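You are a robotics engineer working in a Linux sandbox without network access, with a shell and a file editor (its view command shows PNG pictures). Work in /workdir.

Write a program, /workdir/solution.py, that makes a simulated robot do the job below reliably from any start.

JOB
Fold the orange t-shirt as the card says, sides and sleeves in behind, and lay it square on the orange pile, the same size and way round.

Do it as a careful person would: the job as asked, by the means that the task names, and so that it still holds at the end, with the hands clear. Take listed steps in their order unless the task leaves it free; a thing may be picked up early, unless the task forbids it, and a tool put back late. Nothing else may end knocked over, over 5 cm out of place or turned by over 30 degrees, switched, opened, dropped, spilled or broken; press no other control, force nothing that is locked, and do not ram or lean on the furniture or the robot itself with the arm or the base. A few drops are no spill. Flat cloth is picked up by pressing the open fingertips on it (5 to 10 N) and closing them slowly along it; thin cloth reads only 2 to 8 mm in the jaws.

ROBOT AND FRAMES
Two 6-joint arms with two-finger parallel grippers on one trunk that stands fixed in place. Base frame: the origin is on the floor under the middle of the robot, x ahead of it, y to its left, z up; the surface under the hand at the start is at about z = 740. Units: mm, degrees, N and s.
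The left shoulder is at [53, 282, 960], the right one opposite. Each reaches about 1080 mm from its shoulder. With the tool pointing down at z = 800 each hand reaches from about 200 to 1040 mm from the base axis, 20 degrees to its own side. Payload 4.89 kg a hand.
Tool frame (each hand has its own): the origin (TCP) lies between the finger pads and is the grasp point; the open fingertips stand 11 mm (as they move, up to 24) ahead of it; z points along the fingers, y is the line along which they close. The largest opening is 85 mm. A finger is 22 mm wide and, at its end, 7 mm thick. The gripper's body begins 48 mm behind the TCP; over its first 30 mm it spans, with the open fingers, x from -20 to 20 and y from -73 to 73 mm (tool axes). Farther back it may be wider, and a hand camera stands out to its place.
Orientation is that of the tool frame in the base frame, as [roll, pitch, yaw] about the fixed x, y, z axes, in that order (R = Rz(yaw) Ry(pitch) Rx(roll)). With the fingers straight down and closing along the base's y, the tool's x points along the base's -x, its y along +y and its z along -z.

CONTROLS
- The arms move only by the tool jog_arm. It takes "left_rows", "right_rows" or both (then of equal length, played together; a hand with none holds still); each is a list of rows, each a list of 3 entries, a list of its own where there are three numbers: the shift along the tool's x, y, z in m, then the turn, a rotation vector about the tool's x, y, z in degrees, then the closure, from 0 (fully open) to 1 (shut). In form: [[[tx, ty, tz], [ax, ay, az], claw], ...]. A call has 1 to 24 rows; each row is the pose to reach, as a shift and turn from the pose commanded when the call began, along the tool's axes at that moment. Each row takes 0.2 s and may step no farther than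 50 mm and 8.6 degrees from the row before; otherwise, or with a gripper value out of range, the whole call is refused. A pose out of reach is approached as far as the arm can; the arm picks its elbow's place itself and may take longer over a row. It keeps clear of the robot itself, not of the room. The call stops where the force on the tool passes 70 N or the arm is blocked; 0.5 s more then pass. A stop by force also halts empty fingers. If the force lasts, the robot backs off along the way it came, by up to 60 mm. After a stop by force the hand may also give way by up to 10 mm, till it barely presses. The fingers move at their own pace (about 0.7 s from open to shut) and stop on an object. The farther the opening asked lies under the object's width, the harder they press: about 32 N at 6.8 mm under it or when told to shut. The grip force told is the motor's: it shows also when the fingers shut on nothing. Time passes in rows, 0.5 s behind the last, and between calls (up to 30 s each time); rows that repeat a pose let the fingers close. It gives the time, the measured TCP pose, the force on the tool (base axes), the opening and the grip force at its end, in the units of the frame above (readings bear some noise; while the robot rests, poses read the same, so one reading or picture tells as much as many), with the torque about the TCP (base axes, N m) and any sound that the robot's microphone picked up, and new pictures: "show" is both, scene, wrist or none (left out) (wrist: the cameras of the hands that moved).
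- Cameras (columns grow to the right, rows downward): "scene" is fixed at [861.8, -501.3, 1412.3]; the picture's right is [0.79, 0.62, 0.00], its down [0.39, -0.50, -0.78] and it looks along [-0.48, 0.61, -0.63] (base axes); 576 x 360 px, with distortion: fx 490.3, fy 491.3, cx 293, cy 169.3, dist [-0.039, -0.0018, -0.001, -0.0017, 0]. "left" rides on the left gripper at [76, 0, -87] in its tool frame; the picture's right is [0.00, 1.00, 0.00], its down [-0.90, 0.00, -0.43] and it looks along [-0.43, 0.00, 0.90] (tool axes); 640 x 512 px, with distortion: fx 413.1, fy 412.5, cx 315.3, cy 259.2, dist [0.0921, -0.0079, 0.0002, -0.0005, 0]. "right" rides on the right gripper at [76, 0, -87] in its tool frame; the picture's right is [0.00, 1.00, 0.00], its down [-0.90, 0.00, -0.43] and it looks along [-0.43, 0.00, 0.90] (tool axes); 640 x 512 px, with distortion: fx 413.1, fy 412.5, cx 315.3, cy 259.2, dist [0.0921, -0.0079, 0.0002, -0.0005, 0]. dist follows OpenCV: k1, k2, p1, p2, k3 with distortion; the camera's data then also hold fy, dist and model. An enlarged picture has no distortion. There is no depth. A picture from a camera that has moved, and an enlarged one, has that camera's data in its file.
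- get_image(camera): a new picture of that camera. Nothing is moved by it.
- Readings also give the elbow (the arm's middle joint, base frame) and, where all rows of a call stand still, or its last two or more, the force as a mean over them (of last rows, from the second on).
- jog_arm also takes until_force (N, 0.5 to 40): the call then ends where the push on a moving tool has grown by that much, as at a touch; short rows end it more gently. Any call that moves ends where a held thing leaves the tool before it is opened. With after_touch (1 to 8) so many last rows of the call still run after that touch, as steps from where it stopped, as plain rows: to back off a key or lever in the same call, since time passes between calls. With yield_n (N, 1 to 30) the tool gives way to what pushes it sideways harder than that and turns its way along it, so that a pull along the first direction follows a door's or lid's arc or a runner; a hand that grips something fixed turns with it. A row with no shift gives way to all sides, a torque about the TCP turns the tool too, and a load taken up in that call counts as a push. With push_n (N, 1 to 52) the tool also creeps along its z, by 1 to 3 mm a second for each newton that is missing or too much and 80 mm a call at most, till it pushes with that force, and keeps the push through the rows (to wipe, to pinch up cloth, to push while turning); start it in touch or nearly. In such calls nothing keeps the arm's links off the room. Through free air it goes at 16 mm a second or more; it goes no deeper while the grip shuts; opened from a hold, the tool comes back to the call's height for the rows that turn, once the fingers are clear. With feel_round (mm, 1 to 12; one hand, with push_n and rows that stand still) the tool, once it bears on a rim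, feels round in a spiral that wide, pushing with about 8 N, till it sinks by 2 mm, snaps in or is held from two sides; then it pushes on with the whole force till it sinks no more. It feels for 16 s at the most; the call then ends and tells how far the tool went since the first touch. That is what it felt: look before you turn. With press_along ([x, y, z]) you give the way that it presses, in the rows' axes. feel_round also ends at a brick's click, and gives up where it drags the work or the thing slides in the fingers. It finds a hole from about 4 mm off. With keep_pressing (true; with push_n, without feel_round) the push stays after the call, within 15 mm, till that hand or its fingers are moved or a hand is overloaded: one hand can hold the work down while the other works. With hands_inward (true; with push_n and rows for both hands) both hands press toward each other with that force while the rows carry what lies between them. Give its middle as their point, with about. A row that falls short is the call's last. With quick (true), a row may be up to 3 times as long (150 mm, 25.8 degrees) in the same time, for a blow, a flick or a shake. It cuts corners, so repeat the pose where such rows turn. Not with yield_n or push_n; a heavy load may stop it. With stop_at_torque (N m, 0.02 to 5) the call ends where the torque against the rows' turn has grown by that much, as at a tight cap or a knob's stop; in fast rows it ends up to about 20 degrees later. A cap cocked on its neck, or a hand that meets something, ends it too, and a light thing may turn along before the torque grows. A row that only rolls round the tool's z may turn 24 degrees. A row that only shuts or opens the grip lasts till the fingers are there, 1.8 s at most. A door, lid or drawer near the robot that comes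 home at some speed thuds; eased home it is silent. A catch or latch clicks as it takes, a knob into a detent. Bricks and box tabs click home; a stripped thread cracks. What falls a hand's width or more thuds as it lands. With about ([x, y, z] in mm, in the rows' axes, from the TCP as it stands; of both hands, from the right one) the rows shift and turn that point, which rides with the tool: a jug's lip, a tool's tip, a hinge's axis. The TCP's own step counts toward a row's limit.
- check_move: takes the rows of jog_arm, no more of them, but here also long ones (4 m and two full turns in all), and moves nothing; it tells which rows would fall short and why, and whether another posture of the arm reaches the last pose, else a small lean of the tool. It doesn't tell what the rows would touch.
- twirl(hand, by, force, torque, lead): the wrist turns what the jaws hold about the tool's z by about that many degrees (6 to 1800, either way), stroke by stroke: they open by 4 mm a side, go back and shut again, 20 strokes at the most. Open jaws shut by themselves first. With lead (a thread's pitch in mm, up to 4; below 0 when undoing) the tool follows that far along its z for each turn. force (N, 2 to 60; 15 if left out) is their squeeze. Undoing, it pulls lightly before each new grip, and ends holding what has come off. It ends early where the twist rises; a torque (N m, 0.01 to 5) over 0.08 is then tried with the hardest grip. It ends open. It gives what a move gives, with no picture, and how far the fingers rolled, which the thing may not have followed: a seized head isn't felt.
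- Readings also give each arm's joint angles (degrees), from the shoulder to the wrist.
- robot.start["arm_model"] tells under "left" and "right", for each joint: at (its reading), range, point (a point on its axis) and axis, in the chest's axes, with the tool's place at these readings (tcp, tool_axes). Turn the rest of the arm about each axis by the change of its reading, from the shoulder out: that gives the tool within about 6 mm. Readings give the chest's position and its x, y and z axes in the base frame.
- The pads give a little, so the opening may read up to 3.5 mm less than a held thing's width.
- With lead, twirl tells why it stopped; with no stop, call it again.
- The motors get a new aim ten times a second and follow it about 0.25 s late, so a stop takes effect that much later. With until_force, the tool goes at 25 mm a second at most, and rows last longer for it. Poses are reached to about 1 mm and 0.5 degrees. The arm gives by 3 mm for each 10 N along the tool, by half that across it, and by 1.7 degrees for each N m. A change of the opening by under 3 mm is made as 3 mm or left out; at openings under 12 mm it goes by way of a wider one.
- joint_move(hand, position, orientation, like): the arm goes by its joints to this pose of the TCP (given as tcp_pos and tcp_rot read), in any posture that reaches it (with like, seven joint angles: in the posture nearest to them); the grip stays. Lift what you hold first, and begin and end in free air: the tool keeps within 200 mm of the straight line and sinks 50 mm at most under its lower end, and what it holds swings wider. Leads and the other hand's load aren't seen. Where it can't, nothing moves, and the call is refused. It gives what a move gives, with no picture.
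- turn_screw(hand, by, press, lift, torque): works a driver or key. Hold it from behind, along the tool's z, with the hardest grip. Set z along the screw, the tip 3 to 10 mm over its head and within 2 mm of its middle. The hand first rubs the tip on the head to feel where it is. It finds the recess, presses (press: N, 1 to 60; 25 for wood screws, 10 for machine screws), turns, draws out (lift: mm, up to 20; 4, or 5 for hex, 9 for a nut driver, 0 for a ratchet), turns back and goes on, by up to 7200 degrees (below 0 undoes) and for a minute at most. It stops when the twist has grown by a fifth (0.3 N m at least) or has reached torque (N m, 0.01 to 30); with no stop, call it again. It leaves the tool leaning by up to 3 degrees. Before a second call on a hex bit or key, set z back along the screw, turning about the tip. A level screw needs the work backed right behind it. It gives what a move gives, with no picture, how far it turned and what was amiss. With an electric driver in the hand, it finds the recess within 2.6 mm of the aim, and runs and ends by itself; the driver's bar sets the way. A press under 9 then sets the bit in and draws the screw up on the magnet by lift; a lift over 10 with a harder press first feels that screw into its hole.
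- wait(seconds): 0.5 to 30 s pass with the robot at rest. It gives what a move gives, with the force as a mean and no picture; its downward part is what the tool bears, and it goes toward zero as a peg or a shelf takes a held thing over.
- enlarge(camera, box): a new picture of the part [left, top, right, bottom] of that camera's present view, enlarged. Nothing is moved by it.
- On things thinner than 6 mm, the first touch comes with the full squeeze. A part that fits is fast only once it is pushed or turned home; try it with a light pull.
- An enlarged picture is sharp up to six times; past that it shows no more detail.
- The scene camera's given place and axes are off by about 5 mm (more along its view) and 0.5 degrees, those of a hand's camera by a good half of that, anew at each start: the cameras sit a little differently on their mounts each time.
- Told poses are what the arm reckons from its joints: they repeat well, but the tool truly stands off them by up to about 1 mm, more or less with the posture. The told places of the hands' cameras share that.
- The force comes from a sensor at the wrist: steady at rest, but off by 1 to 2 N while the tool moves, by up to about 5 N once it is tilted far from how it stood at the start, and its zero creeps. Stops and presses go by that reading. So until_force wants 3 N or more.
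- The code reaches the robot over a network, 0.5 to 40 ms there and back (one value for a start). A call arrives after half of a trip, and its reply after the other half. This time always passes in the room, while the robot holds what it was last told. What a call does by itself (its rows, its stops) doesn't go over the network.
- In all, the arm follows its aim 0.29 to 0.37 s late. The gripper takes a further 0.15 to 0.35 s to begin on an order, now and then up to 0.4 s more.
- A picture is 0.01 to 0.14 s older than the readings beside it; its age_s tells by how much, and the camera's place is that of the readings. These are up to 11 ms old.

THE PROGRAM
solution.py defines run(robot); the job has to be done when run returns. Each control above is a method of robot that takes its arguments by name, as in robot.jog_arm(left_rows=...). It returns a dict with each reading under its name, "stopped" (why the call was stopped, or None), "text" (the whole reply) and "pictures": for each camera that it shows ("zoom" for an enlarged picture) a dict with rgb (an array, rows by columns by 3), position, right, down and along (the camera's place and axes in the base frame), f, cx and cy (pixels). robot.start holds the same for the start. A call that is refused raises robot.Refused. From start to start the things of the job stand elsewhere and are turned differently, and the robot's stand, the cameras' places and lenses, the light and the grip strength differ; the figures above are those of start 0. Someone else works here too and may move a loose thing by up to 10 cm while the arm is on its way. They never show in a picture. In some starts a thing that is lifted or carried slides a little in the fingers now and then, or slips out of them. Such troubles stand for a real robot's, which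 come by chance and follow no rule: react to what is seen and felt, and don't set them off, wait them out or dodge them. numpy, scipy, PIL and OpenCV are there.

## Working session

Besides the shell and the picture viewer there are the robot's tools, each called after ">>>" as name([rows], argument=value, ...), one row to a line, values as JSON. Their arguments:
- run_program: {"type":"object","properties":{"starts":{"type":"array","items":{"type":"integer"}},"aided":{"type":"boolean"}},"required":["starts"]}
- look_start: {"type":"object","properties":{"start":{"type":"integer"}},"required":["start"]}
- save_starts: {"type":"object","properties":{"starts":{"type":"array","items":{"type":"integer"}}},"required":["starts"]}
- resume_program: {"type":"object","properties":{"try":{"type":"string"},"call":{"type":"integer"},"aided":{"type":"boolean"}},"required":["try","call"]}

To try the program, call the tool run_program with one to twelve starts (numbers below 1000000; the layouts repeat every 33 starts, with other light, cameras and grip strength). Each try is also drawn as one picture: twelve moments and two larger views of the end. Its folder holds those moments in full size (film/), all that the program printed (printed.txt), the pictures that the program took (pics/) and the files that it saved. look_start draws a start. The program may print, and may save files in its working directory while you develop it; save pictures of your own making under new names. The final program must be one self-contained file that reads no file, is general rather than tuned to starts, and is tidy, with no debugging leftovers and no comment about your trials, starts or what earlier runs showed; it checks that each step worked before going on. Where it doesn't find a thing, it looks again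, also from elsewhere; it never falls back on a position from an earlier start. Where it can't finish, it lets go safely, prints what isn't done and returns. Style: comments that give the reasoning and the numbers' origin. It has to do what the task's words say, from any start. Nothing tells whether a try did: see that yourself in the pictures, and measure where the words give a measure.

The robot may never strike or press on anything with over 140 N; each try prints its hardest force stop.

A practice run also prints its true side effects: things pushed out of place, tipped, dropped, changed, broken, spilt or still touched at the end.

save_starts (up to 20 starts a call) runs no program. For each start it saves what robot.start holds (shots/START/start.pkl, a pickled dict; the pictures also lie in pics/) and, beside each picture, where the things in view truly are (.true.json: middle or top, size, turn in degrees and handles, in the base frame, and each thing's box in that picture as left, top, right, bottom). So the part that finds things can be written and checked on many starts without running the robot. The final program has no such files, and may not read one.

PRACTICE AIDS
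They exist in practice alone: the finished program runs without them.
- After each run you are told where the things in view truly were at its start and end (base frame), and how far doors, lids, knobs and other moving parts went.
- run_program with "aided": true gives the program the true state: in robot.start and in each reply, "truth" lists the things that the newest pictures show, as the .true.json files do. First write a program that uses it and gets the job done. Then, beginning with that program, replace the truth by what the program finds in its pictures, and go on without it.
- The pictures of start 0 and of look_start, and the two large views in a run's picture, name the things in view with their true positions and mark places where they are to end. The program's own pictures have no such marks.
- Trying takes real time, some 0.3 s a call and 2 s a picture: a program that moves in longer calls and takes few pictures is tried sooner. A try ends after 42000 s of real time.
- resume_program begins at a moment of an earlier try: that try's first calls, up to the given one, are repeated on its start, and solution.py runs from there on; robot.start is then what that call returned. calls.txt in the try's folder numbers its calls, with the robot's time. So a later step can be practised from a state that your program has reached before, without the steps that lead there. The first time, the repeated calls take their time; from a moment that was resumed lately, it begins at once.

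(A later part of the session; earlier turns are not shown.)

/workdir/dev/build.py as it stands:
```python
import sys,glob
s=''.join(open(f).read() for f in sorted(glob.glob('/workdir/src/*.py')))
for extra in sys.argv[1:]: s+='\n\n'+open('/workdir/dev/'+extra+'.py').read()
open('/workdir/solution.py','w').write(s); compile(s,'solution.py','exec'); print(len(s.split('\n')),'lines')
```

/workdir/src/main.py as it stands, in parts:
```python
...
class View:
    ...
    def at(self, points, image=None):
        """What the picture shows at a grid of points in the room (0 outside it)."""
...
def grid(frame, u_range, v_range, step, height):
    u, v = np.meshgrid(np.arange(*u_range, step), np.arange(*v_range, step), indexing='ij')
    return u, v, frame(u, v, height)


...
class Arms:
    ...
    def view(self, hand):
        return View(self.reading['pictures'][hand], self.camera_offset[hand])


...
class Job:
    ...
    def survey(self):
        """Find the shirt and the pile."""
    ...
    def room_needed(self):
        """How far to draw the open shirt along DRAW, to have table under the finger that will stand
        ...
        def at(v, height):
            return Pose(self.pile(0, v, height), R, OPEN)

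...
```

View /workdir/dev/v.png

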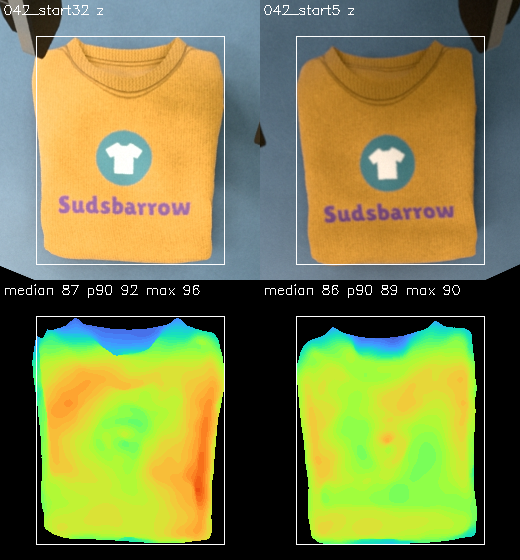

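```bash
cd /workdir && cat > dev/room.py <<'E'
def run(robot):
    job = Job(robot); job.survey()
    _, _, strip = grid(job.shirt, (-45, -5), (-70, 71), 1.0, 0.0)
    rows = (sum(view.at(strip) for view in job.views) < 0).mean(1)
    print('behind', 5 + (rows > 0.9).sum(), ''.join(str(min(9, int(r * 10))) for r in rows), 'room', job.room_needed())
    _, _, big = grid(job.shirt, (-80, 40), (-200, 200), 1.0, 0.0)
    cv2.imwrite('edge.png', np.hstack([v.at(big, v.camera['rgb'])[::-1, ::-1, ::-1] for v in job.views]))
E
python3 dev/build.py room
```

```text
937 lines
```

>>> run_program(starts=[5,26,32,10,13,21,31,15,9,25], aided=true)

```text
start 5: the program ran to its end; ended at 10 s after 5 calls; force stops 0; side effects: none; picture: runs/043_start5/film.png
truly, at the start (base frame, mm): orange t-shirt middle [520.0, -61.0, 742.0], its own corners (two of the hem, then the upper outer ends) [[283.0, -219.0, 742.0], [295.0, 114.0, 742.0], [644.0, 187.0, 743.0], [626.0, -318.0, 743.0]], the middle of its top edge [723.0, -69.0, 742.0], 100% lying open; folded orange t-shirt middle [521.0, -560.0, 792.0], turned -115.0 degrees; folded orange t-shirt middle [526.0, -555.0, 771.0], turned -114.0 degrees; folded orange t-shirt middle [518.0, -557.0, 750.0], turned -117.0 degrees
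truly, at the end (base frame, mm): orange t-shirt middle [520.0, -61.0, 742.0], its own corners (two of the hem, then the upper outer ends) [[283.0, -219.0, 742.0], [295.0, 114.0, 742.0], [644.0, 187.0, 743.0], [626.0, -318.0, 743.0]], the middle of its top edge [723.0, -69.0, 742.0], 100% lying open; folded orange t-shirt middle [521.0, -560.0, 792.0], turned -115.0 degrees; folded orange t-shirt middle [526.0, -555.0, 771.0], turned -114.0 degrees; folded orange t-shirt middle [518.0, -557.0, 750.0], turned -117.0 degrees
behind 27 0000000000000014689999999999999999999999 room 0.0

start 26: the program ran to its end; ended at 10 s after 5 calls; force stops 0; side effects: none; picture: runs/043_start26/film.png
truly, at the start (base frame, mm): orange t-shirt middle [622.0, -49.0, 742.0], its own corners (two of the hem, then the upper outer ends) [[381.0, -201.0, 742.0], [401.0, 131.0, 742.0], [752.0, 197.0, 743.0], [722.0, -307.0, 743.0]], the middle of its top edge [825.0, -61.0, 742.0], 100% lying open; folded orange t-shirt middle [558.0, -450.0, 792.0], turned -95.0 degrees; folded orange t-shirt middle [563.0, -449.0, 771.0], turned -94.0 degrees; folded orange t-shirt middle [557.0, -456.0, 750.0], turned -97.0 degrees
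truly, at the end (base frame, mm): orange t-shirt middle [622.0, -49.0, 742.0], its own corners (two of the hem, then the upper outer ends) [[381.0, -201.0, 742.0], [401.0, 131.0, 742.0], [752.0, 197.0, 743.0], [722.0, -307.0, 743.0]], the middle of its top edge [825.0, -61.0, 742.0], 100% lying open; folded orange t-shirt middle [558.0, -450.0, 792.0], turned -95.0 degrees; folded orange t-shirt middle [563.0, -449.0, 771.0], turned -94.0 degrees; folded orange t-shirt middle [557.0, -456.0, 750.0], turned -97.0 degrees
behind 28 0000000001223456899999999999999999999999 room 0.0

start 32: the program ran to its end; ended at 10 s after 5 calls; force stops 0; side effects: none; picture: runs/043_start32/film.png
truly, at the start (base frame, mm): orange t-shirt middle [717.0, -91.0, 742.0], its own corners (two of the hem, then the upper outer ends) [[496.0, -271.0, 742.0], [476.0, 62.0, 742.0], [817.0, 168.0, 743.0], [847.0, -336.0, 743.0]], the middle of its top edge [920.0, -79.0, 742.0], 100% lying open; folded orange t-shirt middle [805.0, -470.0, 792.0], turned -71.0 degrees; folded orange t-shirt middle [809.0, -465.0, 771.0], turned -70.0 degrees; folded orange t-shirt middle [806.0, -471.0, 750.0], turned -72.0 degrees
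truly, at the end (base frame, mm): orange t-shirt middle [717.0, -91.0, 742.0], its own corners (two of the hem, then the upper outer ends) [[496.0, -271.0, 742.0], [476.0, 62.0, 742.0], [817.0, 168.0, 743.0], [847.0, -336.0, 743.0]], the middle of its top edge [920.0, -79.0, 742.0], 100% lying open; folded orange t-shirt middle [805.0, -470.0, 792.0], turned -71.0 degrees; folded orange t-shirt middle [809.0, -465.0, 771.0], turned -70.0 degrees; folded orange t-shirt middle [806.0, -471.0, 750.0], turned -72.0 degrees
behind 23 0000000000000000234567999999999999999999 room 70.0

start 10: the program ran to its end; ended at 10 s after 5 calls; force stops 0; side effects: none; picture: runs/043_start10/film.png
truly, at the start (base frame, mm): orange t-shirt middle [561.0, 45.0, 742.0], its own corners (two of the hem, then the upper outer ends) [[292.0, -49.0, 742.0], [386.0, 270.0, 742.0], [741.0, 255.0, 743.0], [600.0, -229.0, 743.0]], the middle of its top edge [755.0, -12.0, 742.0], 100% lying open; folded orange t-shirt middle [494.0, -372.0, 792.0], turned -100.0 degrees; folded orange t-shirt middle [500.0, -374.0, 771.0], turned -99.0 degrees; folded orange t-shirt middle [493.0, -380.0, 750.0], turned -101.0 degrees
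truly, at the end (base frame, mm): orange t-shirt middle [561.0, 45.0, 742.0], its own corners (two of the hem, then the upper outer ends) [[292.0, -49.0, 742.0], [386.0, 270.0, 742.0], [741.0, 255.0, 743.0], [600.0, -229.0, 743.0]], the middle of its top edge [755.0, -12.0, 742.0], 100% lying open; folded orange t-shirt middle [494.0, -372.0, 792.0], turned -100.0 degrees; folded orange t-shirt middle [493.0, -380.0, 750.0], turned -101.0 degrees
behind 45 9999999999999999999999999999999999999999 room 0.0

start 13: the program ran to its end; ended at 10 s after 5 calls; force stops 0; side effects: none; picture: runs/043_start13/film.png
truly, at the start (base frame, mm): orange t-shirt middle [553.0, 73.0, 742.0], its own corners (two of the hem, then the upper outer ends) [[328.0, -102.0, 742.0], [315.0, 231.0, 742.0], [658.0, 330.0, 743.0], [678.0, -175.0, 743.0]], the middle of its top edge [756.0, 81.0, 742.0], 100% lying open; folded orange t-shirt middle [646.0, -420.0, 792.0], turned -88.0 degrees; folded orange t-shirt middle [653.0, -413.0, 771.0], turned -87.0 degrees; folded orange t-shirt middle [647.0, -421.0, 750.0], turned -89.0 degrees
truly, at the end (base frame, mm): orange t-shirt middle [553.0, 73.0, 742.0], its own corners (two of the hem, then the upper outer ends) [[328.0, -102.0, 742.0], [315.0, 231.0, 742.0], [658.0, 330.0, 743.0], [678.0, -175.0, 743.0]], the middle of its top edge [756.0, 81.0, 742.0], 100% lying open; folded orange t-shirt middle [646.0, -420.0, 792.0], turned -88.0 degrees; folded orange t-shirt middle [653.0, -413.0, 771.0], turned -87.0 degrees; folded orange t-shirt middle [647.0, -421.0, 750.0], turned -89.0 degrees
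behind 11 0000011111111111111111111111111346999999 room 65.0

start 21: the program ran to its end; ended at 10 s after 5 calls; force stops 0; side effects: none; picture: runs/043_start21/film.png
truly, at the start (base frame, mm): orange t-shirt middle [561.0, 130.0, 742.0], its own corners (two of the hem, then the upper outer ends) [[367.0, -79.0, 742.0], [301.0, 247.0, 742.0], [623.0, 400.0, 743.0], [724.0, -94.0, 743.0]], the middle of its top edge [760.0, 171.0, 742.0], 100% lying open; folded orange t-shirt middle [523.0, -271.0, 792.0], turned -73.0 degrees; folded orange t-shirt middle [527.0, -264.0, 771.0], turned -72.0 degrees; folded orange t-shirt middle [524.0, -270.0, 750.0], turned -74.0 degrees
truly, at the end (base frame, mm): orange t-shirt middle [561.0, 130.0, 742.0], its own corners (two of the hem, then the upper outer ends) [[367.0, -79.0, 742.0], [301.0, 247.0, 742.0], [623.0, 400.0, 743.0], [724.0, -94.0, 743.0]], the middle of its top edge [760.0, 171.0, 742.0], 100% lying open; folded orange t-shirt middle [523.0, -271.0, 792.0], turned -73.0 degrees; folded orange t-shirt middle [527.0, -264.0, 771.0], turned -72.0 degrees; folded orange t-shirt middle [524.0, -270.0, 750.0], turned -74.0 degrees
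behind 45 9999999999999999999999999999999999999999 room 0.0

start 31: the program ran to its end; ended at 11 s after 5 calls; force stops 0; side effects: none; picture: runs/043_start31/film.png
truly, at the start (base frame, mm): orange t-shirt middle [554.0, 116.0, 742.0], its own corners (two of the hem, then the upper outer ends) [[303.0, -19.0, 742.0], [346.0, 311.0, 742.0], [700.0, 352.0, 743.0], [635.0, -149.0, 743.0]], the middle of its top edge [755.0, 90.0, 742.0], 100% lying open; folded orange t-shirt middle [604.0, -409.0, 792.0], turned -63.0 degrees; folded orange t-shirt middle [606.0, -407.0, 771.0], turned -62.0 degrees; folded orange t-shirt middle [604.0, -415.0, 750.0], turned -64.0 degrees
truly, at the end (base frame, mm): orange t-shirt middle [554.0, 116.0, 742.0], its own corners (two of the hem, then the upper outer ends) [[303.0, -19.0, 742.0], [346.0, 311.0, 742.0], [700.0, 352.0, 743.0], [635.0, -149.0, 743.0]], the middle of its top edge [755.0, 90.0, 742.0], 100% lying open; folded orange t-shirt middle [604.0, -409.0, 792.0], turned -63.0 degrees; folded orange t-shirt middle [606.0, -407.0, 771.0], turned -62.0 degrees; folded orange t-shirt middle [604.0, -415.0, 750.0], turned -64.0 degrees
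behind 45 9999999999999999999999999999999999999999 room 0.0

start 15: the program ran to its end; ended at 10 s after 5 calls; force stops 0; side effects: none; picture: runs/043_start15/film.png
truly, at the start (base frame, mm): orange t-shirt middle [585.0, 43.0, 742.0], its own corners (two of the hem, then the upper outer ends) [[381.0, -156.0, 742.0], [331.0, 173.0, 742.0], [661.0, 309.0, 743.0], [736.0, -190.0, 743.0]], the middle of its top edge [786.0, 73.0, 742.0], 100% lying open; folded orange t-shirt middle [557.0, -437.0, 792.0], turned -85.0 degrees; folded orange t-shirt middle [564.0, -427.0, 771.0], turned -84.0 degrees; folded orange t-shirt middle [560.0, -436.0, 750.0], turned -86.0 degrees
truly, at the end (base frame, mm): orange t-shirt middle [585.0, 43.0, 742.0], its own corners (two of the hem, then the upper outer ends) [[381.0, -156.0, 742.0], [331.0, 173.0, 742.0], [661.0, 309.0, 743.0], [736.0, -190.0, 743.0]], the middle of its top edge [786.0, 73.0, 742.0], 100% lying open; folded orange t-shirt middle [557.0, -437.0, 792.0], turned -85.0 degrees; folded orange t-shirt middle [564.0, -427.0, 771.0], turned -84.0 degrees; folded orange t-shirt middle [560.0, -436.0, 750.0], turned -86.0 degrees
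behind 38 6667788999999999999999999999999999999999 room 0.0

start 9: the program ran to its end; ended at 10 s after 5 calls; force stops 0; side effects: none; picture: runs/043_start9/film.png
truly, at the start (base frame, mm): orange t-shirt middle [722.0, -81.0, 742.0], its own corners (two of the hem, then the upper outer ends) [[486.0, -241.0, 742.0], [496.0, 92.0, 742.0], [844.0, 167.0, 743.0], [829.0, -337.0, 743.0]], the middle of its top edge [925.0, -87.0, 742.0], 100% lying open; folded orange t-shirt middle [595.0, -422.0, 792.0], turned -81.0 degrees; folded orange t-shirt middle [601.0, -411.0, 771.0], turned -80.0 degrees; folded orange t-shirt middle [597.0, -418.0, 750.0], turned -82.0 degrees
truly, at the end (base frame, mm): orange t-shirt middle [722.0, -81.0, 742.0], its own corners (two of the hem, then the upper outer ends) [[486.0, -241.0, 742.0], [496.0, 92.0, 742.0], [844.0, 167.0, 743.0], [829.0, -337.0, 743.0]], the middle of its top edge [925.0, -87.0, 742.0], 100% lying open; folded orange t-shirt middle [595.0, -422.0, 792.0], turned -81.0 degrees; folded orange t-shirt middle [601.0, -411.0, 771.0], turned -80.0 degrees; folded orange t-shirt middle [597.0, -418.0, 750.0], turned -82.0 degrees
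behind 45 9999999999999999999999999999999999999999 room 0.0

start 25: the program ran to its end; ended at 10 s after 5 calls; force stops 0; side effects: none; picture: runs/043_start25/film.png
truly, at the start (base frame, mm): orange t-shirt middle [750.0, 114.0, 742.0], its own corners (two of the hem, then the upper outer ends) [[543.0, -82.0, 742.0], [499.0, 248.0, 742.0], [831.0, 379.0, 743.0], [897.0, -121.0, 743.0]], the middle of its top edge [951.0, 140.0, 742.0], 100% lying open; folded orange t-shirt middle [711.0, -395.0, 792.0], turned -71.0 degrees; folded orange t-shirt middle [715.0, -390.0, 771.0], turned -70.0 degrees; folded orange t-shirt middle [712.0, -396.0, 750.0], turned -72.0 degrees
truly, at the end (base frame, mm): orange t-shirt middle [750.0, 114.0, 742.0], its own corners (two of the hem, then the upper outer ends) [[543.0, -82.0, 742.0], [499.0, 248.0, 742.0], [831.0, 379.0, 743.0], [897.0, -121.0, 743.0]], the middle of its top edge [951.0, 140.0, 742.0], 100% lying open; folded orange t-shirt middle [711.0, -395.0, 792.0], turned -71.0 degrees; folded orange t-shirt middle [715.0, -390.0, 771.0], turned -70.0 degrees; folded orange t-shirt middle [712.0, -396.0, 750.0], turned -72.0 degrees
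behind 45 9999999999999999999999999999999999999999 room 0.0
```

```bash
cd /workdir && python3 -c "
import cv2,numpy as np,glob
T=[]
for k in (5,26,32,10,13,21,31,15,9,25):
    im=cv2.imread(f'runs/043_start{k}/edge.png'); cv2.putText(im,str(k),(5,20),0,0.7,(255,255,255),2); T.append(im)
cv2.imwrite('dev/v.png',np.hstack([np.vstack(T[:5]),np.vstack(T[5:])]))"
```

```text
(no output)
```

View /workdir/dev/v.png

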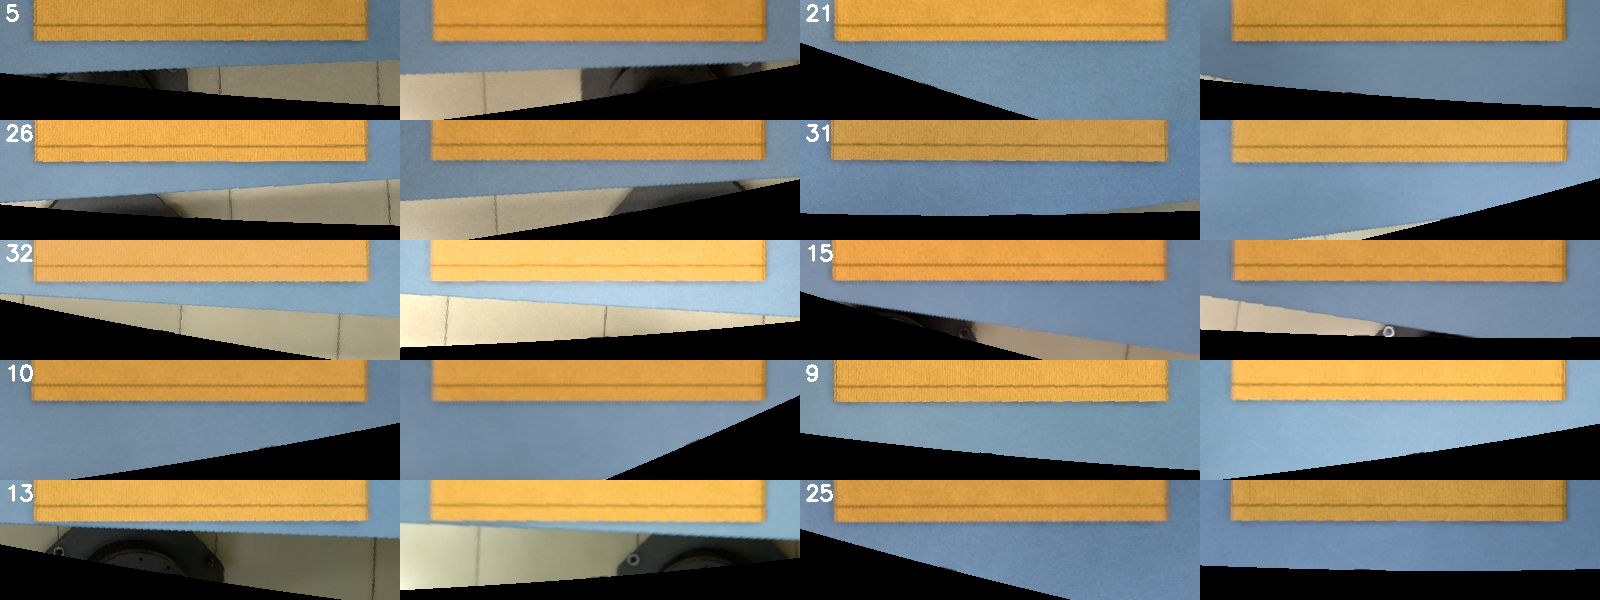

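```bash
cd /workdir && ls && wc -l src/main.py && sed -n 1,330p src/main.py
```

```text
dev
pics
runs
shots
solution.py
src
start0
927 src/main.py
"""Fold a t-shirt that lies face down, and lay it collar up on its pile.

1. Both hands fold the left side in, then the right side, each with its sleeve.
2. Both hands fold the hem up to the shoulders. The packet now lies face down.
3. One hand slides the packet half a turn round on the table. Turning it over end over end
   (step 4) reverses it, and two hands that hold it cannot change places.
4. Both hands lift it by the corners of its fold (from one hand it would hang in pleats) and
   draw it across the pile from the far edge to the near one, which leaves it face up.

Units are mm, degrees and N. Places on a garment are (u, v): u runs toward the collar, v to
the left of that.
"""
from collections import namedtuple
from itertools import product

import cv2
import numpy as np
from scipy.spatial.transform import Rotation

HANDS = ('left', 'right')
SIDE = {'left': 1, 'right': -1}
X, Y, Z = np.eye(3)
TABLE = 740.0


class Trouble(Exception):
    """A step did not go as planned."""


# ---------------------------------------------------------------------------------- geometry

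def unit(v):
    return v / max(np.linalg.norm(v), 1e-12)


def heading(degrees):
    return np.array([np.cos(np.radians(degrees)), np.sin(np.radians(degrees)), 0.0])


def bearing(v):
    return np.degrees(np.arctan2(v[1], v[0]))


def wrapped(degrees):
    return (degrees + 180) % 360 - 180


class Frame:
    """Level axes of a garment. Called with (u, v, height over the table), it gives that point."""

    def __init__(self, origin, yaw):
        self.origin = np.array([origin[0], origin[1], TABLE])
        self.yaw = yaw
        self.U, self.V = heading(yaw), heading(yaw + 90)

    def __call__(self, u=0.0, v=0.0, height=0.0):
        u, v, height = (np.asarray(a, float)[..., None] for a in (u, v, height))
        return self.origin + u * self.U + v * self.V + height * Z

    def local(self, point):
        return (point - self.origin) @ self.U, (point - self.origin) @ self.V

    def moved(self, u, v, turn=0.0):
        return Frame(self(u, v), self.yaw + turn)


# ------------------------------------------------------------------------------------ seeing

# Half the outline of the open shirt as the hand cameras measure it, from the middle of the hem:
# hem corner, armpit, both ends of the cuff, shoulder seam, foot and point of the collar, nape.
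HALF_SHIRT = [(0, 166.5), (262, 167), (248, 205), (338, 261), (408, 140), (433, 68), (448, 54), (433, 25)]
# The side creases, by their distance from the middle. They close in toward the hem, whose short
# flaps spring open by some 14 mm while the packet hangs, and which must stay hidden under the collar.
AT_HEM, AT_SHOULDER = 75.0, 88.0
SHOULDER = 425.0      # where they meet the shoulder seams
CREASE = 218.0        # the cross fold: the hem then ends just under the shoulders
PILE_SIZE = (229.0, 189.0)
PILE_HEIGHT = 62.0    # three pieces of 21 mm
LOGO_TO_MIDDLE = 23.5  # the print on a folded piece: a round logo this far below the middle,
LOGO_TO_WORD = 49.0    # and a purple word, 130 mm long, this much lower still


def outline(left_folded=False, right_folded=False):
    """Corners of the shirt, clockwise from above, with the given sides folded in."""
    narrow = [(0, AT_HEM), (SHOULDER, AT_SHOULDER)] + HALF_SHIRT[5:]
    left, right = (narrow if folded else HALF_SHIRT for folded in (left_folded, right_folded))
    return np.array(left + [(u, -v) for u, v in right[::-1]], float)


def packet_outline():
    """Corners of the strip with its hem folded up, from the middle of that crease."""
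    corners = outline(True, True) - (CREASE + 6, 0)  # the loop takes 6 mm
    corners[[0, -1]] = (0, (AT_HEM + AT_SHOULDER) / 2), (0, -(AT_HEM + AT_SHOULDER) / 2)
    return corners


def middle_of(corners):
    return (corners.min(0) + corners.max(0)) / 2


class View:
    """One picture, sorted into orange cloth (1), blue table (-1) and anything else (0)."""

    def __init__(self, picture, offset):
        self.camera = picture
        self.axes = np.array([picture['right'], picture['down'], picture['along']])
        self.offset = offset  # how far the camera sits off its told place, in those axes
        r, g, b = np.moveaxis(cv2.GaussianBlur(picture['rgb'].astype(np.float32), (0, 0), 0.7), 2, 0)
        # Red against blue does not change with the light: about 0.6 on the cloth and -0.15 on the
        # table. The black fingers mirror both colours, but dimly.
        warmth = (r - b) / (r + b + 1)
        self.kind = (((warmth > 0.27) & (r > 75)) * 1.0 - ((warmth < 0) & (b > 45))).astype(np.float32)
        # Blue over green is about 0.3 on the cloth and 1.1 on its purple ink; red over green is 1.5 on both.
        self.purple = ((r > 1.25 * g) & (b > 0.72 * g) & (r > 60)).astype(np.float32)

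    def place(self):
        return self.camera['position'] + self.offset @ self.axes

    def at(self, points, image=None):
        """What the picture shows at a grid of points in the room (0 outside it)."""
        cam = self.camera
        x, y, depth = np.moveaxis((points - self.place()) @ self.axes.T, -1, 0)
        x, y = x / np.maximum(depth, 1.0), y / np.maximum(depth, 1.0)
        r2 = np.minimum(x * x + y * y, 2.0)
        k1, k2, p1, p2, k3 = cam['dist']
        gain = 1 + r2 * (k1 + r2 * (k2 + r2 * k3))
        col = cam['cx'] + cam['f'] * (x * gain + 2 * p1 * x * y + p2 * (r2 + 2 * x * x))
        row = cam['cy'] + cam['fy'] * (y * gain + 2 * p2 * x * y + p1 * (r2 + 2 * y * y))
        col, row = (np.clip(a, -9, 9999).astype(np.float32) for a in (col, row))
        return cv2.remap(self.kind if image is None else image, col, row, cv2.INTER_NEAREST)


def grid(frame, u_range, v_range, step, height):
    u, v = np.meshgrid(np.arange(*u_range, step), np.arange(*v_range, step), indexing='ij')
    return u, v, frame(u, v, height)


def border(corners, spacing=6.0):
    """Points along an outline, clear of its corners, and their outward normals."""
    points, normals = [], []
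    for a, b in zip(corners, np.roll(corners, -1, 0)):
        length = np.linalg.norm(b - a)
        along = (b - a) / length
        for s in np.arange(5.0, length - 4.0, spacing):
            points.append(a + s * along)
            normals.append((-along[1], along[0]))
    return np.array(points), np.array(normals)


def edge_offsets(views, frame, points, normals, height, span):
    """How far outside each point the nearest edge of cloth against table lies; nan if none shows."""
    s = np.arange(-span - 4, span + 7.0, 0.5)
    rays = points[:, None] + s[:, None] * normals[:, None]
    total, count = np.zeros(len(points)), np.zeros(len(points))
    for view in views:
        kind = view.at(frame(rays[..., 0], rays[..., 1], height))
        # 4 mm of cloth, then no more cloth, and table within the next 6 mm (the edge is blurred).
        run = np.lib.stride_tricks.sliding_window_view(kind, 20, axis=1)
        edge = (run[..., :8] > 0).all(2) & (run[..., 8:] <= 0).all(2) & (run[..., 8:] < 0).any(2)
        where = np.where(edge, s[7:-12] + 0.25, np.inf)
        nearest = where[np.arange(len(where)), np.abs(where).argmin(1)]
        seen = np.isfinite(nearest)
        total += np.where(seen, nearest, 0)
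        count += seen
    return np.where(count > 0, total / np.maximum(count, 1), np.nan)


def best_step(rows, offsets, span):
    """Least squares in which edges that disagree with the rest count less and less."""
    step = np.zeros(rows.shape[1])
    for scale in (span, 6.0, 3.0, 2.0):
        weight = 1 / (1 + ((offsets - rows @ step) / scale) ** 2)
        step = np.linalg.solve(rows.T * weight @ rows + 0.3 * np.eye(len(step)), rows.T * weight @ offsets)
    return step


def frame_rows(points, normals):
    """How far each point moves outward as its frame shifts by 1 mm each way, or turns by a degree."""
    return np.c_[normals, np.radians(points[:, 0] * normals[:, 1] - points[:, 1] * normals[:, 0])]


def fit(views, frame, corners, height):
    """Shift and turn the frame until the outline lies on the edges in the pictures."""
    points, normals = border(corners)
    for span in (30, 20, 12, 12):
        offsets = edge_offsets(views, frame, points, normals, height, span)
        seen = np.isfinite(offsets)
        if seen.sum() < 20:
            break
        frame = frame.moved(*best_step(frame_rows(points, normals)[seen], offsets[seen], span))
    return frame


def camera_offset(views, frame, corners, height):
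    """How far a camera sits off its told place, from its views of a thing that lay still.

    The error turns with the hand while the thing does not, which tells the two apart.
    """
    points, normals = border(corners)
    outward = normals @ (frame.U, frame.V)
    rows, offsets = [], []
    for view in views:
        ray = frame(*points.T, height) - view.place()
        # A camera that truly stands farther along a normal, or higher, shows that edge farther in.
        inward = outward - ((outward * ray).sum(1) / ray[:, 2])[:, None] * Z
        rows.append(np.c_[frame_rows(points, normals), -inward @ view.axes.T])
        offsets.append(edge_offsets([view], frame, points, normals, height, 15))
    rows, offsets = np.concatenate(rows), np.concatenate(offsets)
    seen = np.isfinite(offsets)
    return best_step(rows[seen], offsets[seen], 15)[3:]


def mismatch(views, frame, corners, height, slack=9.0):
    """Share of the outline in view that has table `slack` mm inside it or cloth that far outside."""
    points, normals = border(corners)
    rays = points[:, None] + np.array([-slack, slack, slack])[:, None] * normals[:, None]
    wrong = seen = 0
    for view in views:
        # A thick edge hides some table beyond it, so the outside is tried at the cloth's top too.
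        inside, low, high = view.at(frame(rays[..., 0], rays[..., 1], np.array([0, 0, 3 * height]))).T
        wrong += ((inside < 0) | ((low > 0) & (high > 0))).sum()
        seen += ((inside != 0) | (low != 0)).sum()
    return wrong / seen if seen >= 10 else 1.0


def search(views, corners, yaws, without=None):
    """The frame in which the outline covers most cloth and has most table round it.

    All of the table within the arms' reach is searched, but for the pile (`without`).
    """
    step = 5.0
    x, y, points = grid(Frame((0, 0), 0), (-100, 1350), (-1000, 900), step, 4.0)
    kind = np.clip(sum(view.at(points) for view in views), -1, 1)
    if without is not None:
        u, v = without.local(points)
        kind[(abs(u) < PILE_SIZE[0] / 2 + 10) & (abs(v) < PILE_SIZE[1] / 2 + 10)] = -1
    middle = middle_of(corners)
    radius = int(np.linalg.norm(corners - middle, axis=1).max() / step) + 7
    best = (-np.inf, None)
    for yaw in yaws:
        shape = np.zeros((2 * radius + 1,) * 2, np.uint8)
        turned = Frame((0, 0), yaw)(*(corners - middle).T)
        cv2.fillPoly(shape, [np.round(turned[:, 1::-1] / step + radius).astype(np.int32)], 1)
        template = (2.0 * shape - cv2.dilate(shape, np.ones((11, 11), np.uint8))).astype(np.float32)
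        score = cv2.matchTemplate(kind, template, cv2.TM_CCORR)
        i, j = np.unravel_index(score.argmax(), score.shape)
        if score[i, j] > best[0]:
            place = (x[i + radius, j + radius], y[i + radius, j + radius])
            best = (score[i, j], Frame(place, yaw).moved(*-middle))
    return best[1]


def packet_ends(views, frame, height):
    """How far along its frame the packet's crease and the points of its collar lie."""
    collar = packet_outline()[:, 0].max()
    ends = []
    for u, way, across, share in ((0.0, -1, np.arange(-72, 73, 6.0), 50), (collar - 8, 1, np.arange(-72, 73, 2.0), 90)):
        points = np.c_[np.full_like(across, u), across]
        offsets = edge_offsets(views, frame, points, np.tile((way, 0.0), (len(points), 1)), height, 25)
        ends.append(u + way * (np.nanpercentile(offsets, share) if np.isfinite(offsets).any() else 0))
    return ends


def find_print(view, height):
    """Find a folded piece that lies face up at this height, by its print.

    Gives its frame (origin in the middle) and whether the whole print showed, or (None, False).
    """
    x, y, points = grid(Frame((0, 0), 0), (150, 1150), (-900, 600), 1.5, height)
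    cloth = view.at(points) > 0
    near_cloth = cv2.blur(cloth.astype(np.float32), (41, 41)) > 0.35
    purple = (view.at(points, view.purple) > 0) & near_cloth
    count, words = cv2.connectedComponents(cv2.dilate(purple.astype(np.uint8), np.ones((11, 11), np.uint8)))
    rough = None
    for word in sorted((purple & (words == k) for k in range(1, count)), key=np.sum, reverse=True)[:3]:
        if word.sum() < 60:
            break
        ink = np.c_[x[word], y[word]]
        spread, axes = np.linalg.eigh(np.cov(ink.T))
        length = np.sqrt(12 * spread[1])
        for turn in (90, -90):
            frame = Frame(ink.mean(0), wrapped(bearing(axes[:, 1]) + turn))
            u, v, patch = grid(frame, (14, 100), (-50, 51), 1.0, height)
            plain = view.at(patch) > 0
            radius = np.hypot(u - LOGO_TO_WORD, v)
            # The logo is a hole in the orange, 53 mm across, with cloth all round it.
            if 105 < length < 150 and plain[radius < 18].mean() < 0.1 and plain[(radius > 37) & (radius < 47)].mean() > 0.9:
                logo = ~plain & (radius < 37)
                return frame.moved(u[logo].mean() + LOGO_TO_MIDDLE, v[logo].mean() - 3.0), True
        rough = rough or Frame(ink.mean(0), 0.0).moved(LOGO_TO_WORD + LOGO_TO_MIDDLE, 0)
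    return rough, False


def find_pile(views):
    """The pile's frame, as the mean over the views that show its whole print, and whether any does."""
    found = [find_print(view, PILE_HEIGHT - 2) for view in views]
    sure = [frame for frame, whole in found if whole]
    if not sure:
        return next((frame for frame, _ in found if frame), None), False
    return Frame(np.mean([frame.origin for frame in sure], 0), bearing(sum(frame.U for frame in sure))), True


# -------------------------------------------------------------------------------------- arms

Pose = namedtuple('Pose', 'tip R opening')  # `tip` is the point between the fingertips
OPEN = 85.0
CAMERA = np.array([76.0, 0.0, -87.0])       # in the tool frame; it looks 25.5 degrees toward the fingers
BASE = {hand: np.array([60.0, 420.0 * SIDE[hand], 960.0]) for hand in HANDS}  # first joint, from arm_model
LONGEST = 807.0   # shoulder to first wrist joint: 817 with the elbow straight
NEAREST = 285.0   # wrist to the first joint's axis: any nearer and the arm meets the trunk


def turn(axis, degrees):
    return Rotation.from_rotvec(np.radians(degrees) * unit(axis)).as_matrix()


def upright(yaw):
    """Fingers straight down and closing across this heading, with the camera behind them."""
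    return turn(Z, yaw) @ np.diag([-1.0, 1.0, -1.0])


def leaning(R, toward, degrees):
    """The tool with its wrist tipped toward a level direction."""
    return turn(np.cross(Z, toward), degrees) @ R


def shifted(pose, by):
    return pose._replace(tip=pose.tip + by)
```

```bash
cd /workdir && sed -n 330,640p src/main.py
```

```text
def tip_ahead(opening):
    """The fingers swing on 57 mm links: their tips stand 24 mm ahead of the TCP shut, 11 mm open."""
    return 24.0 - 57.0 + np.sqrt(57.0 ** 2 - (opening / 2 - 5) ** 2)


def tcp(pose):
    return pose.tip - pose.R[:, 2] * tip_ahead(pose.opening)


def swing(a, b):
    """The turn from one pose to the other, as a rotation vector in the first one's axes."""
    return Rotation.from_matrix(a.R.T @ b.R).as_rotvec(degrees=True)


def blend(a, b, share):
    R = a.R @ Rotation.from_rotvec(share * swing(a, b), degrees=True).as_matrix()
    return Pose(a.tip + share * (b.tip - a.tip), R, b.opening)


def homeward(hand, point):
    return unit((BASE[hand] - point) * (X + Y))


def strain(hand, pose):
    """By how many mm a pose is too far for the arm (above 0) or too near (below 0); else 0.

    By arm_model the wrist lies 242 mm behind the TCP and 134 mm beside the arm's plane, and the
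    last link before it is 100 mm long.
    """
    x, y, z = tcp(pose) - 242.0 * pose.R[:, 2] - BASE[hand]
    radius = np.hypot(x, y)
    if radius < NEAREST:
        return radius - NEAREST
    plane = np.arctan2(y, x) + SIDE[hand] * np.arcsin(134.0 / radius)
    ahead, up = pose.R[:2, 2] @ (np.cos(plane), np.sin(plane)), pose.R[2, 2]
    link = 100.0 / np.hypot(ahead, up)
    return max(0.0, np.hypot(np.sqrt(radius ** 2 - 134.0 ** 2) + link * up, z - link * ahead) - LONGEST)


def reachable(hand, pose):
    """The pose, leaned about its fingertips as little as brings it within the arm's reach."""
    way = np.sign(strain(hand, pose))
    if not way:
        return pose
    best = leaning(upright(0), way * homeward(hand, pose.tip), 65)[:, 2]  # more lean gains nothing
    axis = np.cross(pose.R[:, 2], best)
    least, most = 0.0, np.degrees(np.arctan2(np.linalg.norm(axis), pose.R[:, 2] @ best))
    for _ in range(8):
        middle = (least + most) / 2
        if way * strain(hand, pose._replace(R=turn(axis, middle) @ pose.R)) > 0:
            least = middle
        else:
            most = middle
    return pose._replace(R=turn(axis, most) @ pose.R)


def eye(hand, target, height, aside=0.0, yaw=0.0):
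    """A pose whose camera looks down at the target, from as nearly above it as the arm gets."""
    place = target + height * (Z - 0.3 * X) + aside * Y  # from a little behind, the tool is upright
    for _ in range(40):
        sight = target - place
        slant = np.degrees(np.arctan2(np.hypot(*sight[:2]), height))
        R = leaning(leaning(upright(yaw), heading(yaw), 25.5), -sight * (X + Y), slant)
        pose = Pose(place + R @ (tip_ahead(OPEN) * Z - CAMERA), R, OPEN)
        way = np.sign(strain(hand, pose))
        if not way:
            break
        place = place + 15.0 * way * homeward(hand, place)
    return pose


class Arms:
    """Moves the hands through poses given in the base frame."""

    def __init__(self, robot):
        self.robot = robot
        self.reading = robot.start
        self.camera_offset = {hand: np.zeros(3) for hand in HANDS}
        self.opening = {hand: min(OPEN, robot.start[hand + '_opening']) for hand in HANDS}

    def pose(self, hand):
        """The pose last commanded: the measured one, less the 0.3 mm per N that a push gives."""
        R = Rotation.from_euler('xyz', self.reading[hand + '_tcp_rot'], degrees=True).as_matrix()
        push = self.reading[hand + '_wrist_force'][2]
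        place = np.array(self.reading[hand + '_tcp_pos']) - (0.3 * push if push > 3.5 else 0) * Z
        return Pose(place + R[:, 2] * tip_ahead(self.opening[hand]), R, self.opening[hand])

    def holds(self, hand):
        """Shut fingers read 0.0 on nothing, and at least one step of 0.4 mm on cloth."""
        return self.opening[hand] == 0 and self.reading[hand + '_opening'] > 0.2

    def route(self, ways, step, degrees):
        """One {hand: pose} for each row, with no row over `step` mm or `degrees` long."""
        def length(a, b):
            return max(max(np.linalg.norm(tcp(b[hand]) - tcp(a[hand])) / step,
                           np.linalg.norm(swing(a[hand], b[hand])) / degrees) for hand in ways)

        def between(a, b):
            count = int(length(a, b)) + 1
            return [{hand: blend(a[hand], b[hand], k / count) for hand in ways} for k in range(1, count + 1)]

        def in_reach(row):
            return {hand: reachable(hand, pose) for hand, pose in row.items()}

        rows = [{hand: self.pose(hand) for hand in ways}]
        for goal in zip(*ways.values()):
            for row in between(rows[-1], in_reach(dict(zip(ways, goal)))):
                rows += between(rows[-1], in_reach(row))  # leaning on the way can lengthen a row
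        return rows[1:]

    def as_told(self, rows):
        """Rows of {hand: pose} in the form that the robot takes: from the present pose, in its axes."""
        starts = {hand: self.pose(hand) for hand in rows[0]}
        return {hand + '_rows': [[(start.R.T @ (tcp(row[hand]) - tcp(start)) / 1000).tolist(),
                                  swing(start, row[hand]).tolist(),
                                  float(1 - row[hand].opening / OPEN)] for row in rows]
                for hand, start in starts.items()}

    def can_follow(self, rows):
        rows = [{hand: reachable(hand, pose) for hand, pose in row.items()} for row in rows]
        return 'short by' not in self.robot.check_move(**self.as_told(rows))['text']

    def move(self, ways, step=42.0, quick=False, show=None, **options):
        """Take the hands together through their lists of poses; the fingers lead the way.

        Rows keep a margin under the limits of 50 mm and 8.6 degrees (three times that if quick).
        """
        rows = self.route(ways, *((110.0, 20.0) if quick else (step, 7.6)))
        if quick:
            rows += rows[-1:] * 2  # time to come to rest
            options['quick'] = True
        while rows:
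            part, rows = rows[:24], rows[24:]
            options.update(self.as_told(part))
            if show and not rows:
                options['show'] = show
            try:
                self.reading = self.robot.jog_arm(**options)
            except self.robot.Refused as refusal:
                raise Trouble(f'a move was refused: {refusal}') from refusal
            self.opening.update({hand: pose.opening for hand, pose in part[-1].items()})
            if self.reading['stopped']:
                raise Trouble(self.reading['stopped'])
            if 'short by' in self.reading['text']:
                raise Trouble('a pose was out of reach')

    def views(self, ways, **options):
        """Move, and give what the cameras of the moved hands then see."""
        self.move(ways, show='wrist', **options)
        return [self.view(hand) for hand in ways]

    def view(self, hand):
        return View(self.reading['pictures'][hand], self.camera_offset[hand])


# ---------------------------------------------------------------------------- handling cloth

# A pinch at an edge: the inner finger stands `bite` mm inside it, the outer one `gap` mm outside.
# `out` points off the cloth, and `thickness` is what the shut fingers are expected to hold.
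Grip = namedtuple('Grip', 'edge out R bite gap thickness')


def closing(grip):
    """The poses of a pinch. The inner finger stays put and holds the cloth down, while the outer
    one, which the lean makes the lower, scrapes along the table and so gets under every layer."""
    across = grip.R[:, 1]
    widest, narrowest = grip.bite + grip.gap, grip.thickness + 3.5
    poses = []
    # Steps of 4.5 mm or more: the fingers do not follow a change of under 3 mm faithfully.
    for opening in [*np.linspace(widest, narrowest, int((widest - narrowest) / 4.5) + 1), 0, 0, 0, 0]:
        half = max(opening, grip.thickness) / 2
        # The lowest corner of the outer finger (7 mm thick, 22 wide) passes 3.5 mm over the table;
        # the push finds the rest.
        height = 3.5 + abs(across[2]) * (half + 7) + abs(grip.R[2, 0]) * 11
        tip = grip.edge + grip.out * (abs(across @ grip.out) * half - grip.bite) + height * Z
        poses.append(Pose(tip, grip.R, opening))
    return poses


def fold_path(start, way, run, longest, R, leans, top, count):
    """The poses that take a held edge from `start` over a crease `run` mm off along `way`.

    The path is a tent, not a half circle: the slack rolls the crease over and leaves the lower
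    layer where it is. Both hands keep abreast, so the one with the shorter run waits at each end.
    """
    poses = []
    for share in np.linspace(0, 1, count + 1)[1:]:
        past = np.clip(longest * (2 * share - 1), -run, run)
        height = np.interp(past, (-run, run), (4, top)) + 0.9 * (np.hypot(run, 15) - np.hypot(past, 15))
        lean = np.interp(share, (1 / 6, 5 / 6), leans)
        poses.append(Pose(start + way * (run + past) + height * Z, leaning(R, way, lean), 0))
    return poses


def leaving(pose, way, opening, slide):
    """Open, then slide off the edge before rising, so as not to lift it. The fingers swing out
    from the wrist, 266 mm behind their tips, so the arm needs no more room than it has."""
    steps = ((1, 1), (2, 2), (3, 3), (4, 4), (slide / 2, 5), (slide, 6), (slide + 3, 40), (slide + 6, 80))
    return [Pose(pose.tip + far * way + up * Z, leaning(pose.R, -way, np.degrees(far / 266)), opening) for far, up in steps]


def along_crease(out, side, lean, aside=0.0):
    """The tool closing across a crease, its camera to the left (1) or right (-1) of heading `out`,
    tipped by `aside` toward the camera and by `lean` toward `out`."""
    end = out + 90 * side
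    return leaning(leaning(upright(end + 180), heading(end), aside), heading(out), lean)


SPREAD = 65.0    # from the middle of the packet's crease to each hand: the fingers stay just inside its corners
HANGING = 295.0  # fingertips over the table: the packet, 205 mm below them, then clears the pile
FAR = 105.0      # fingertips beyond the pile's middle, for the collar to hang past its edge
SLANT = -35.0    # leaning back like this, the fingers put the hanging collar 25 mm farther out
# Tipped apart, the wrists clear each other. The left hand needs most to reach the pile; with any
# more its camera would be close to the table, and the right hand's close to the pile.
ASIDE = {'left': 25.0, 'right': 12.0}
# Changes of both hands' lean and of the left hand's tip aside, the mildest first. The latter counts
# more, as it twists a corner of the packet.
STANCES = sorted(product(np.arange(-30, 31, 2.5), np.arange(0, 36, 2.5)), key=lambda s: s[0] ** 2 + 3 * s[1] ** 2)


def at_corners(frame, u, height, lean, stances=STANCES):
    """Both hands' poses at the corners of the crease, and whether the arms reach them.

    The hands always lean alike, or the layers would hang askew and land so.
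    """
    def stance(more_lean, more_aside):
        aside = dict(ASIDE, left=ASIDE['left'] + more_aside)
        return {hand: Pose(frame(u, SIDE[hand] * SPREAD, height), along_crease(frame.yaw, SIDE[hand], lean + more_lean, aside[hand]), 0)
                for hand in HANDS}

    for changes in stances:
        poses = stance(*changes)
        if not any(strain(*entry) for entry in poses.items()):
            return poses, True
    return stance(0, 0), False


def shortfall(pile, stance):
    """How far to its left the pile would have to lie for the left arm to reach over it in this stance."""
    return next((v for v in range(0, 200, 5) if at_corners(pile.moved(0, v), FAR, HANGING, SLANT, [stance])[1]), 200)


def frames_between(start, goal):
    """Frames every 30 mm on the way, so that the hands keep their distance; then a rest."""
    way, angle = goal.origin - start.origin, wrapped(goal.yaw - start.yaw)
    shares = np.linspace(0, 1, int(np.linalg.norm(way) / 30) + 3)[1:]
    return [Frame(start.origin + share * way, start.yaw + share * angle) for share in (*shares, 1, 1)]


# ----------------------------------------------------------------------------------- the job

Stage = namedtuple('Stage', 'name corners height')  # the outline, and the height of its edges
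STAGES = (Stage('open shirt', outline(), 3.0),
          Stage('shirt with one side folded', outline(True), 4.0),
          Stage('shirt with both sides folded', outline(True, True), 6.0),
          Stage('folded packet', packet_outline(), 10.0))
OPEN_SHIRT, ONE_SIDE, STRIP, PACKET = STAGES
TRIES = 4
CUFF, HEM_CORNER = (336.0, 261.0), (16.0, 166.5)  # where the hands take a side
DRAW = heading(73.0)  # drawn this way by its left side, the shirt has its middle in line between both hands
OVERVIEWS = ((620, -170), (500, -280), (720, -60), (560, 150))  # places between the two cameras
PARKED = {hand: Pose(np.array([560.0, y, TABLE + 350]), upright(0), OPEN)  # out of the other arm's way
          for hand, y in zip(HANDS, (220.0, -450.0))}


class Job:
    def __init__(self, robot):
        self.arms = Arms(robot)
        self.views = []      # the last look at the shirt
        self.stage = OPEN_SHIRT
        self.shirt = None    # frame: origin in the middle of the hem, later of the packet's crease
        self.pile = None     # frame: origin in the middle of the top piece
        self.nearest = None  # the table comes at least this near (x), as the open shirt lay on it
        self.outcome = None  # the (stage, frame) that the fold under way should leave
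        self.draws = 0       # how often the open shirt was drawn aside
        self.shoved = 0.0    # how far the pile is to the left of where it belongs
        self.laid = False

    # -------- looking

    def look(self, target, height=480.0, apart=150.0):
        """Both cameras on one place, one from each side, so that their errors partly cancel."""
        return self.arms.views({hand: [eye(hand, target, height, SIDE[hand] * apart)] for hand in HANDS}, quick=True)

    def overview(self, x, y):
        return self.arms.views({hand: [eye(hand, Frame((x, y), 0)(0, SIDE[hand] * 200), 550.0, SIDE[hand] * 30)]
                                for hand in HANDS}, quick=True)

    def view_of_pile(self, height=320.0):
        above = eye('right', self.pile(0, 0, PILE_HEIGHT), height)
        return self.arms.views({'right': [above], 'left': [PARKED['left']]}, quick=True)[0]

    def survey(self):
        """Find the shirt and the pile."""
        views = self.overview(*OVERVIEWS[0])
        self.pile, _ = find_pile(views)
        self.recognise([(OPEN_SHIRT, search(views, OPEN_SHIRT.corners, range(-48, 49, 6), self.pile))], views)
        self.calibrate()
        self.nearest = self.shirt(*OPEN_SHIRT.corners.T)[:, 0].min()
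        self.locate_pile()

    def locate_pile(self):
        """Take a close look at the pile; if it is not where it was last seen, search the table."""
        for place in (None, None) + OVERVIEWS:
            if place:
                self.pile, _ = find_pile(self.overview(*place))
            if self.pile:
                self.pile, whole = find_pile([self.view_of_pile()])
                if whole:
                    return
```

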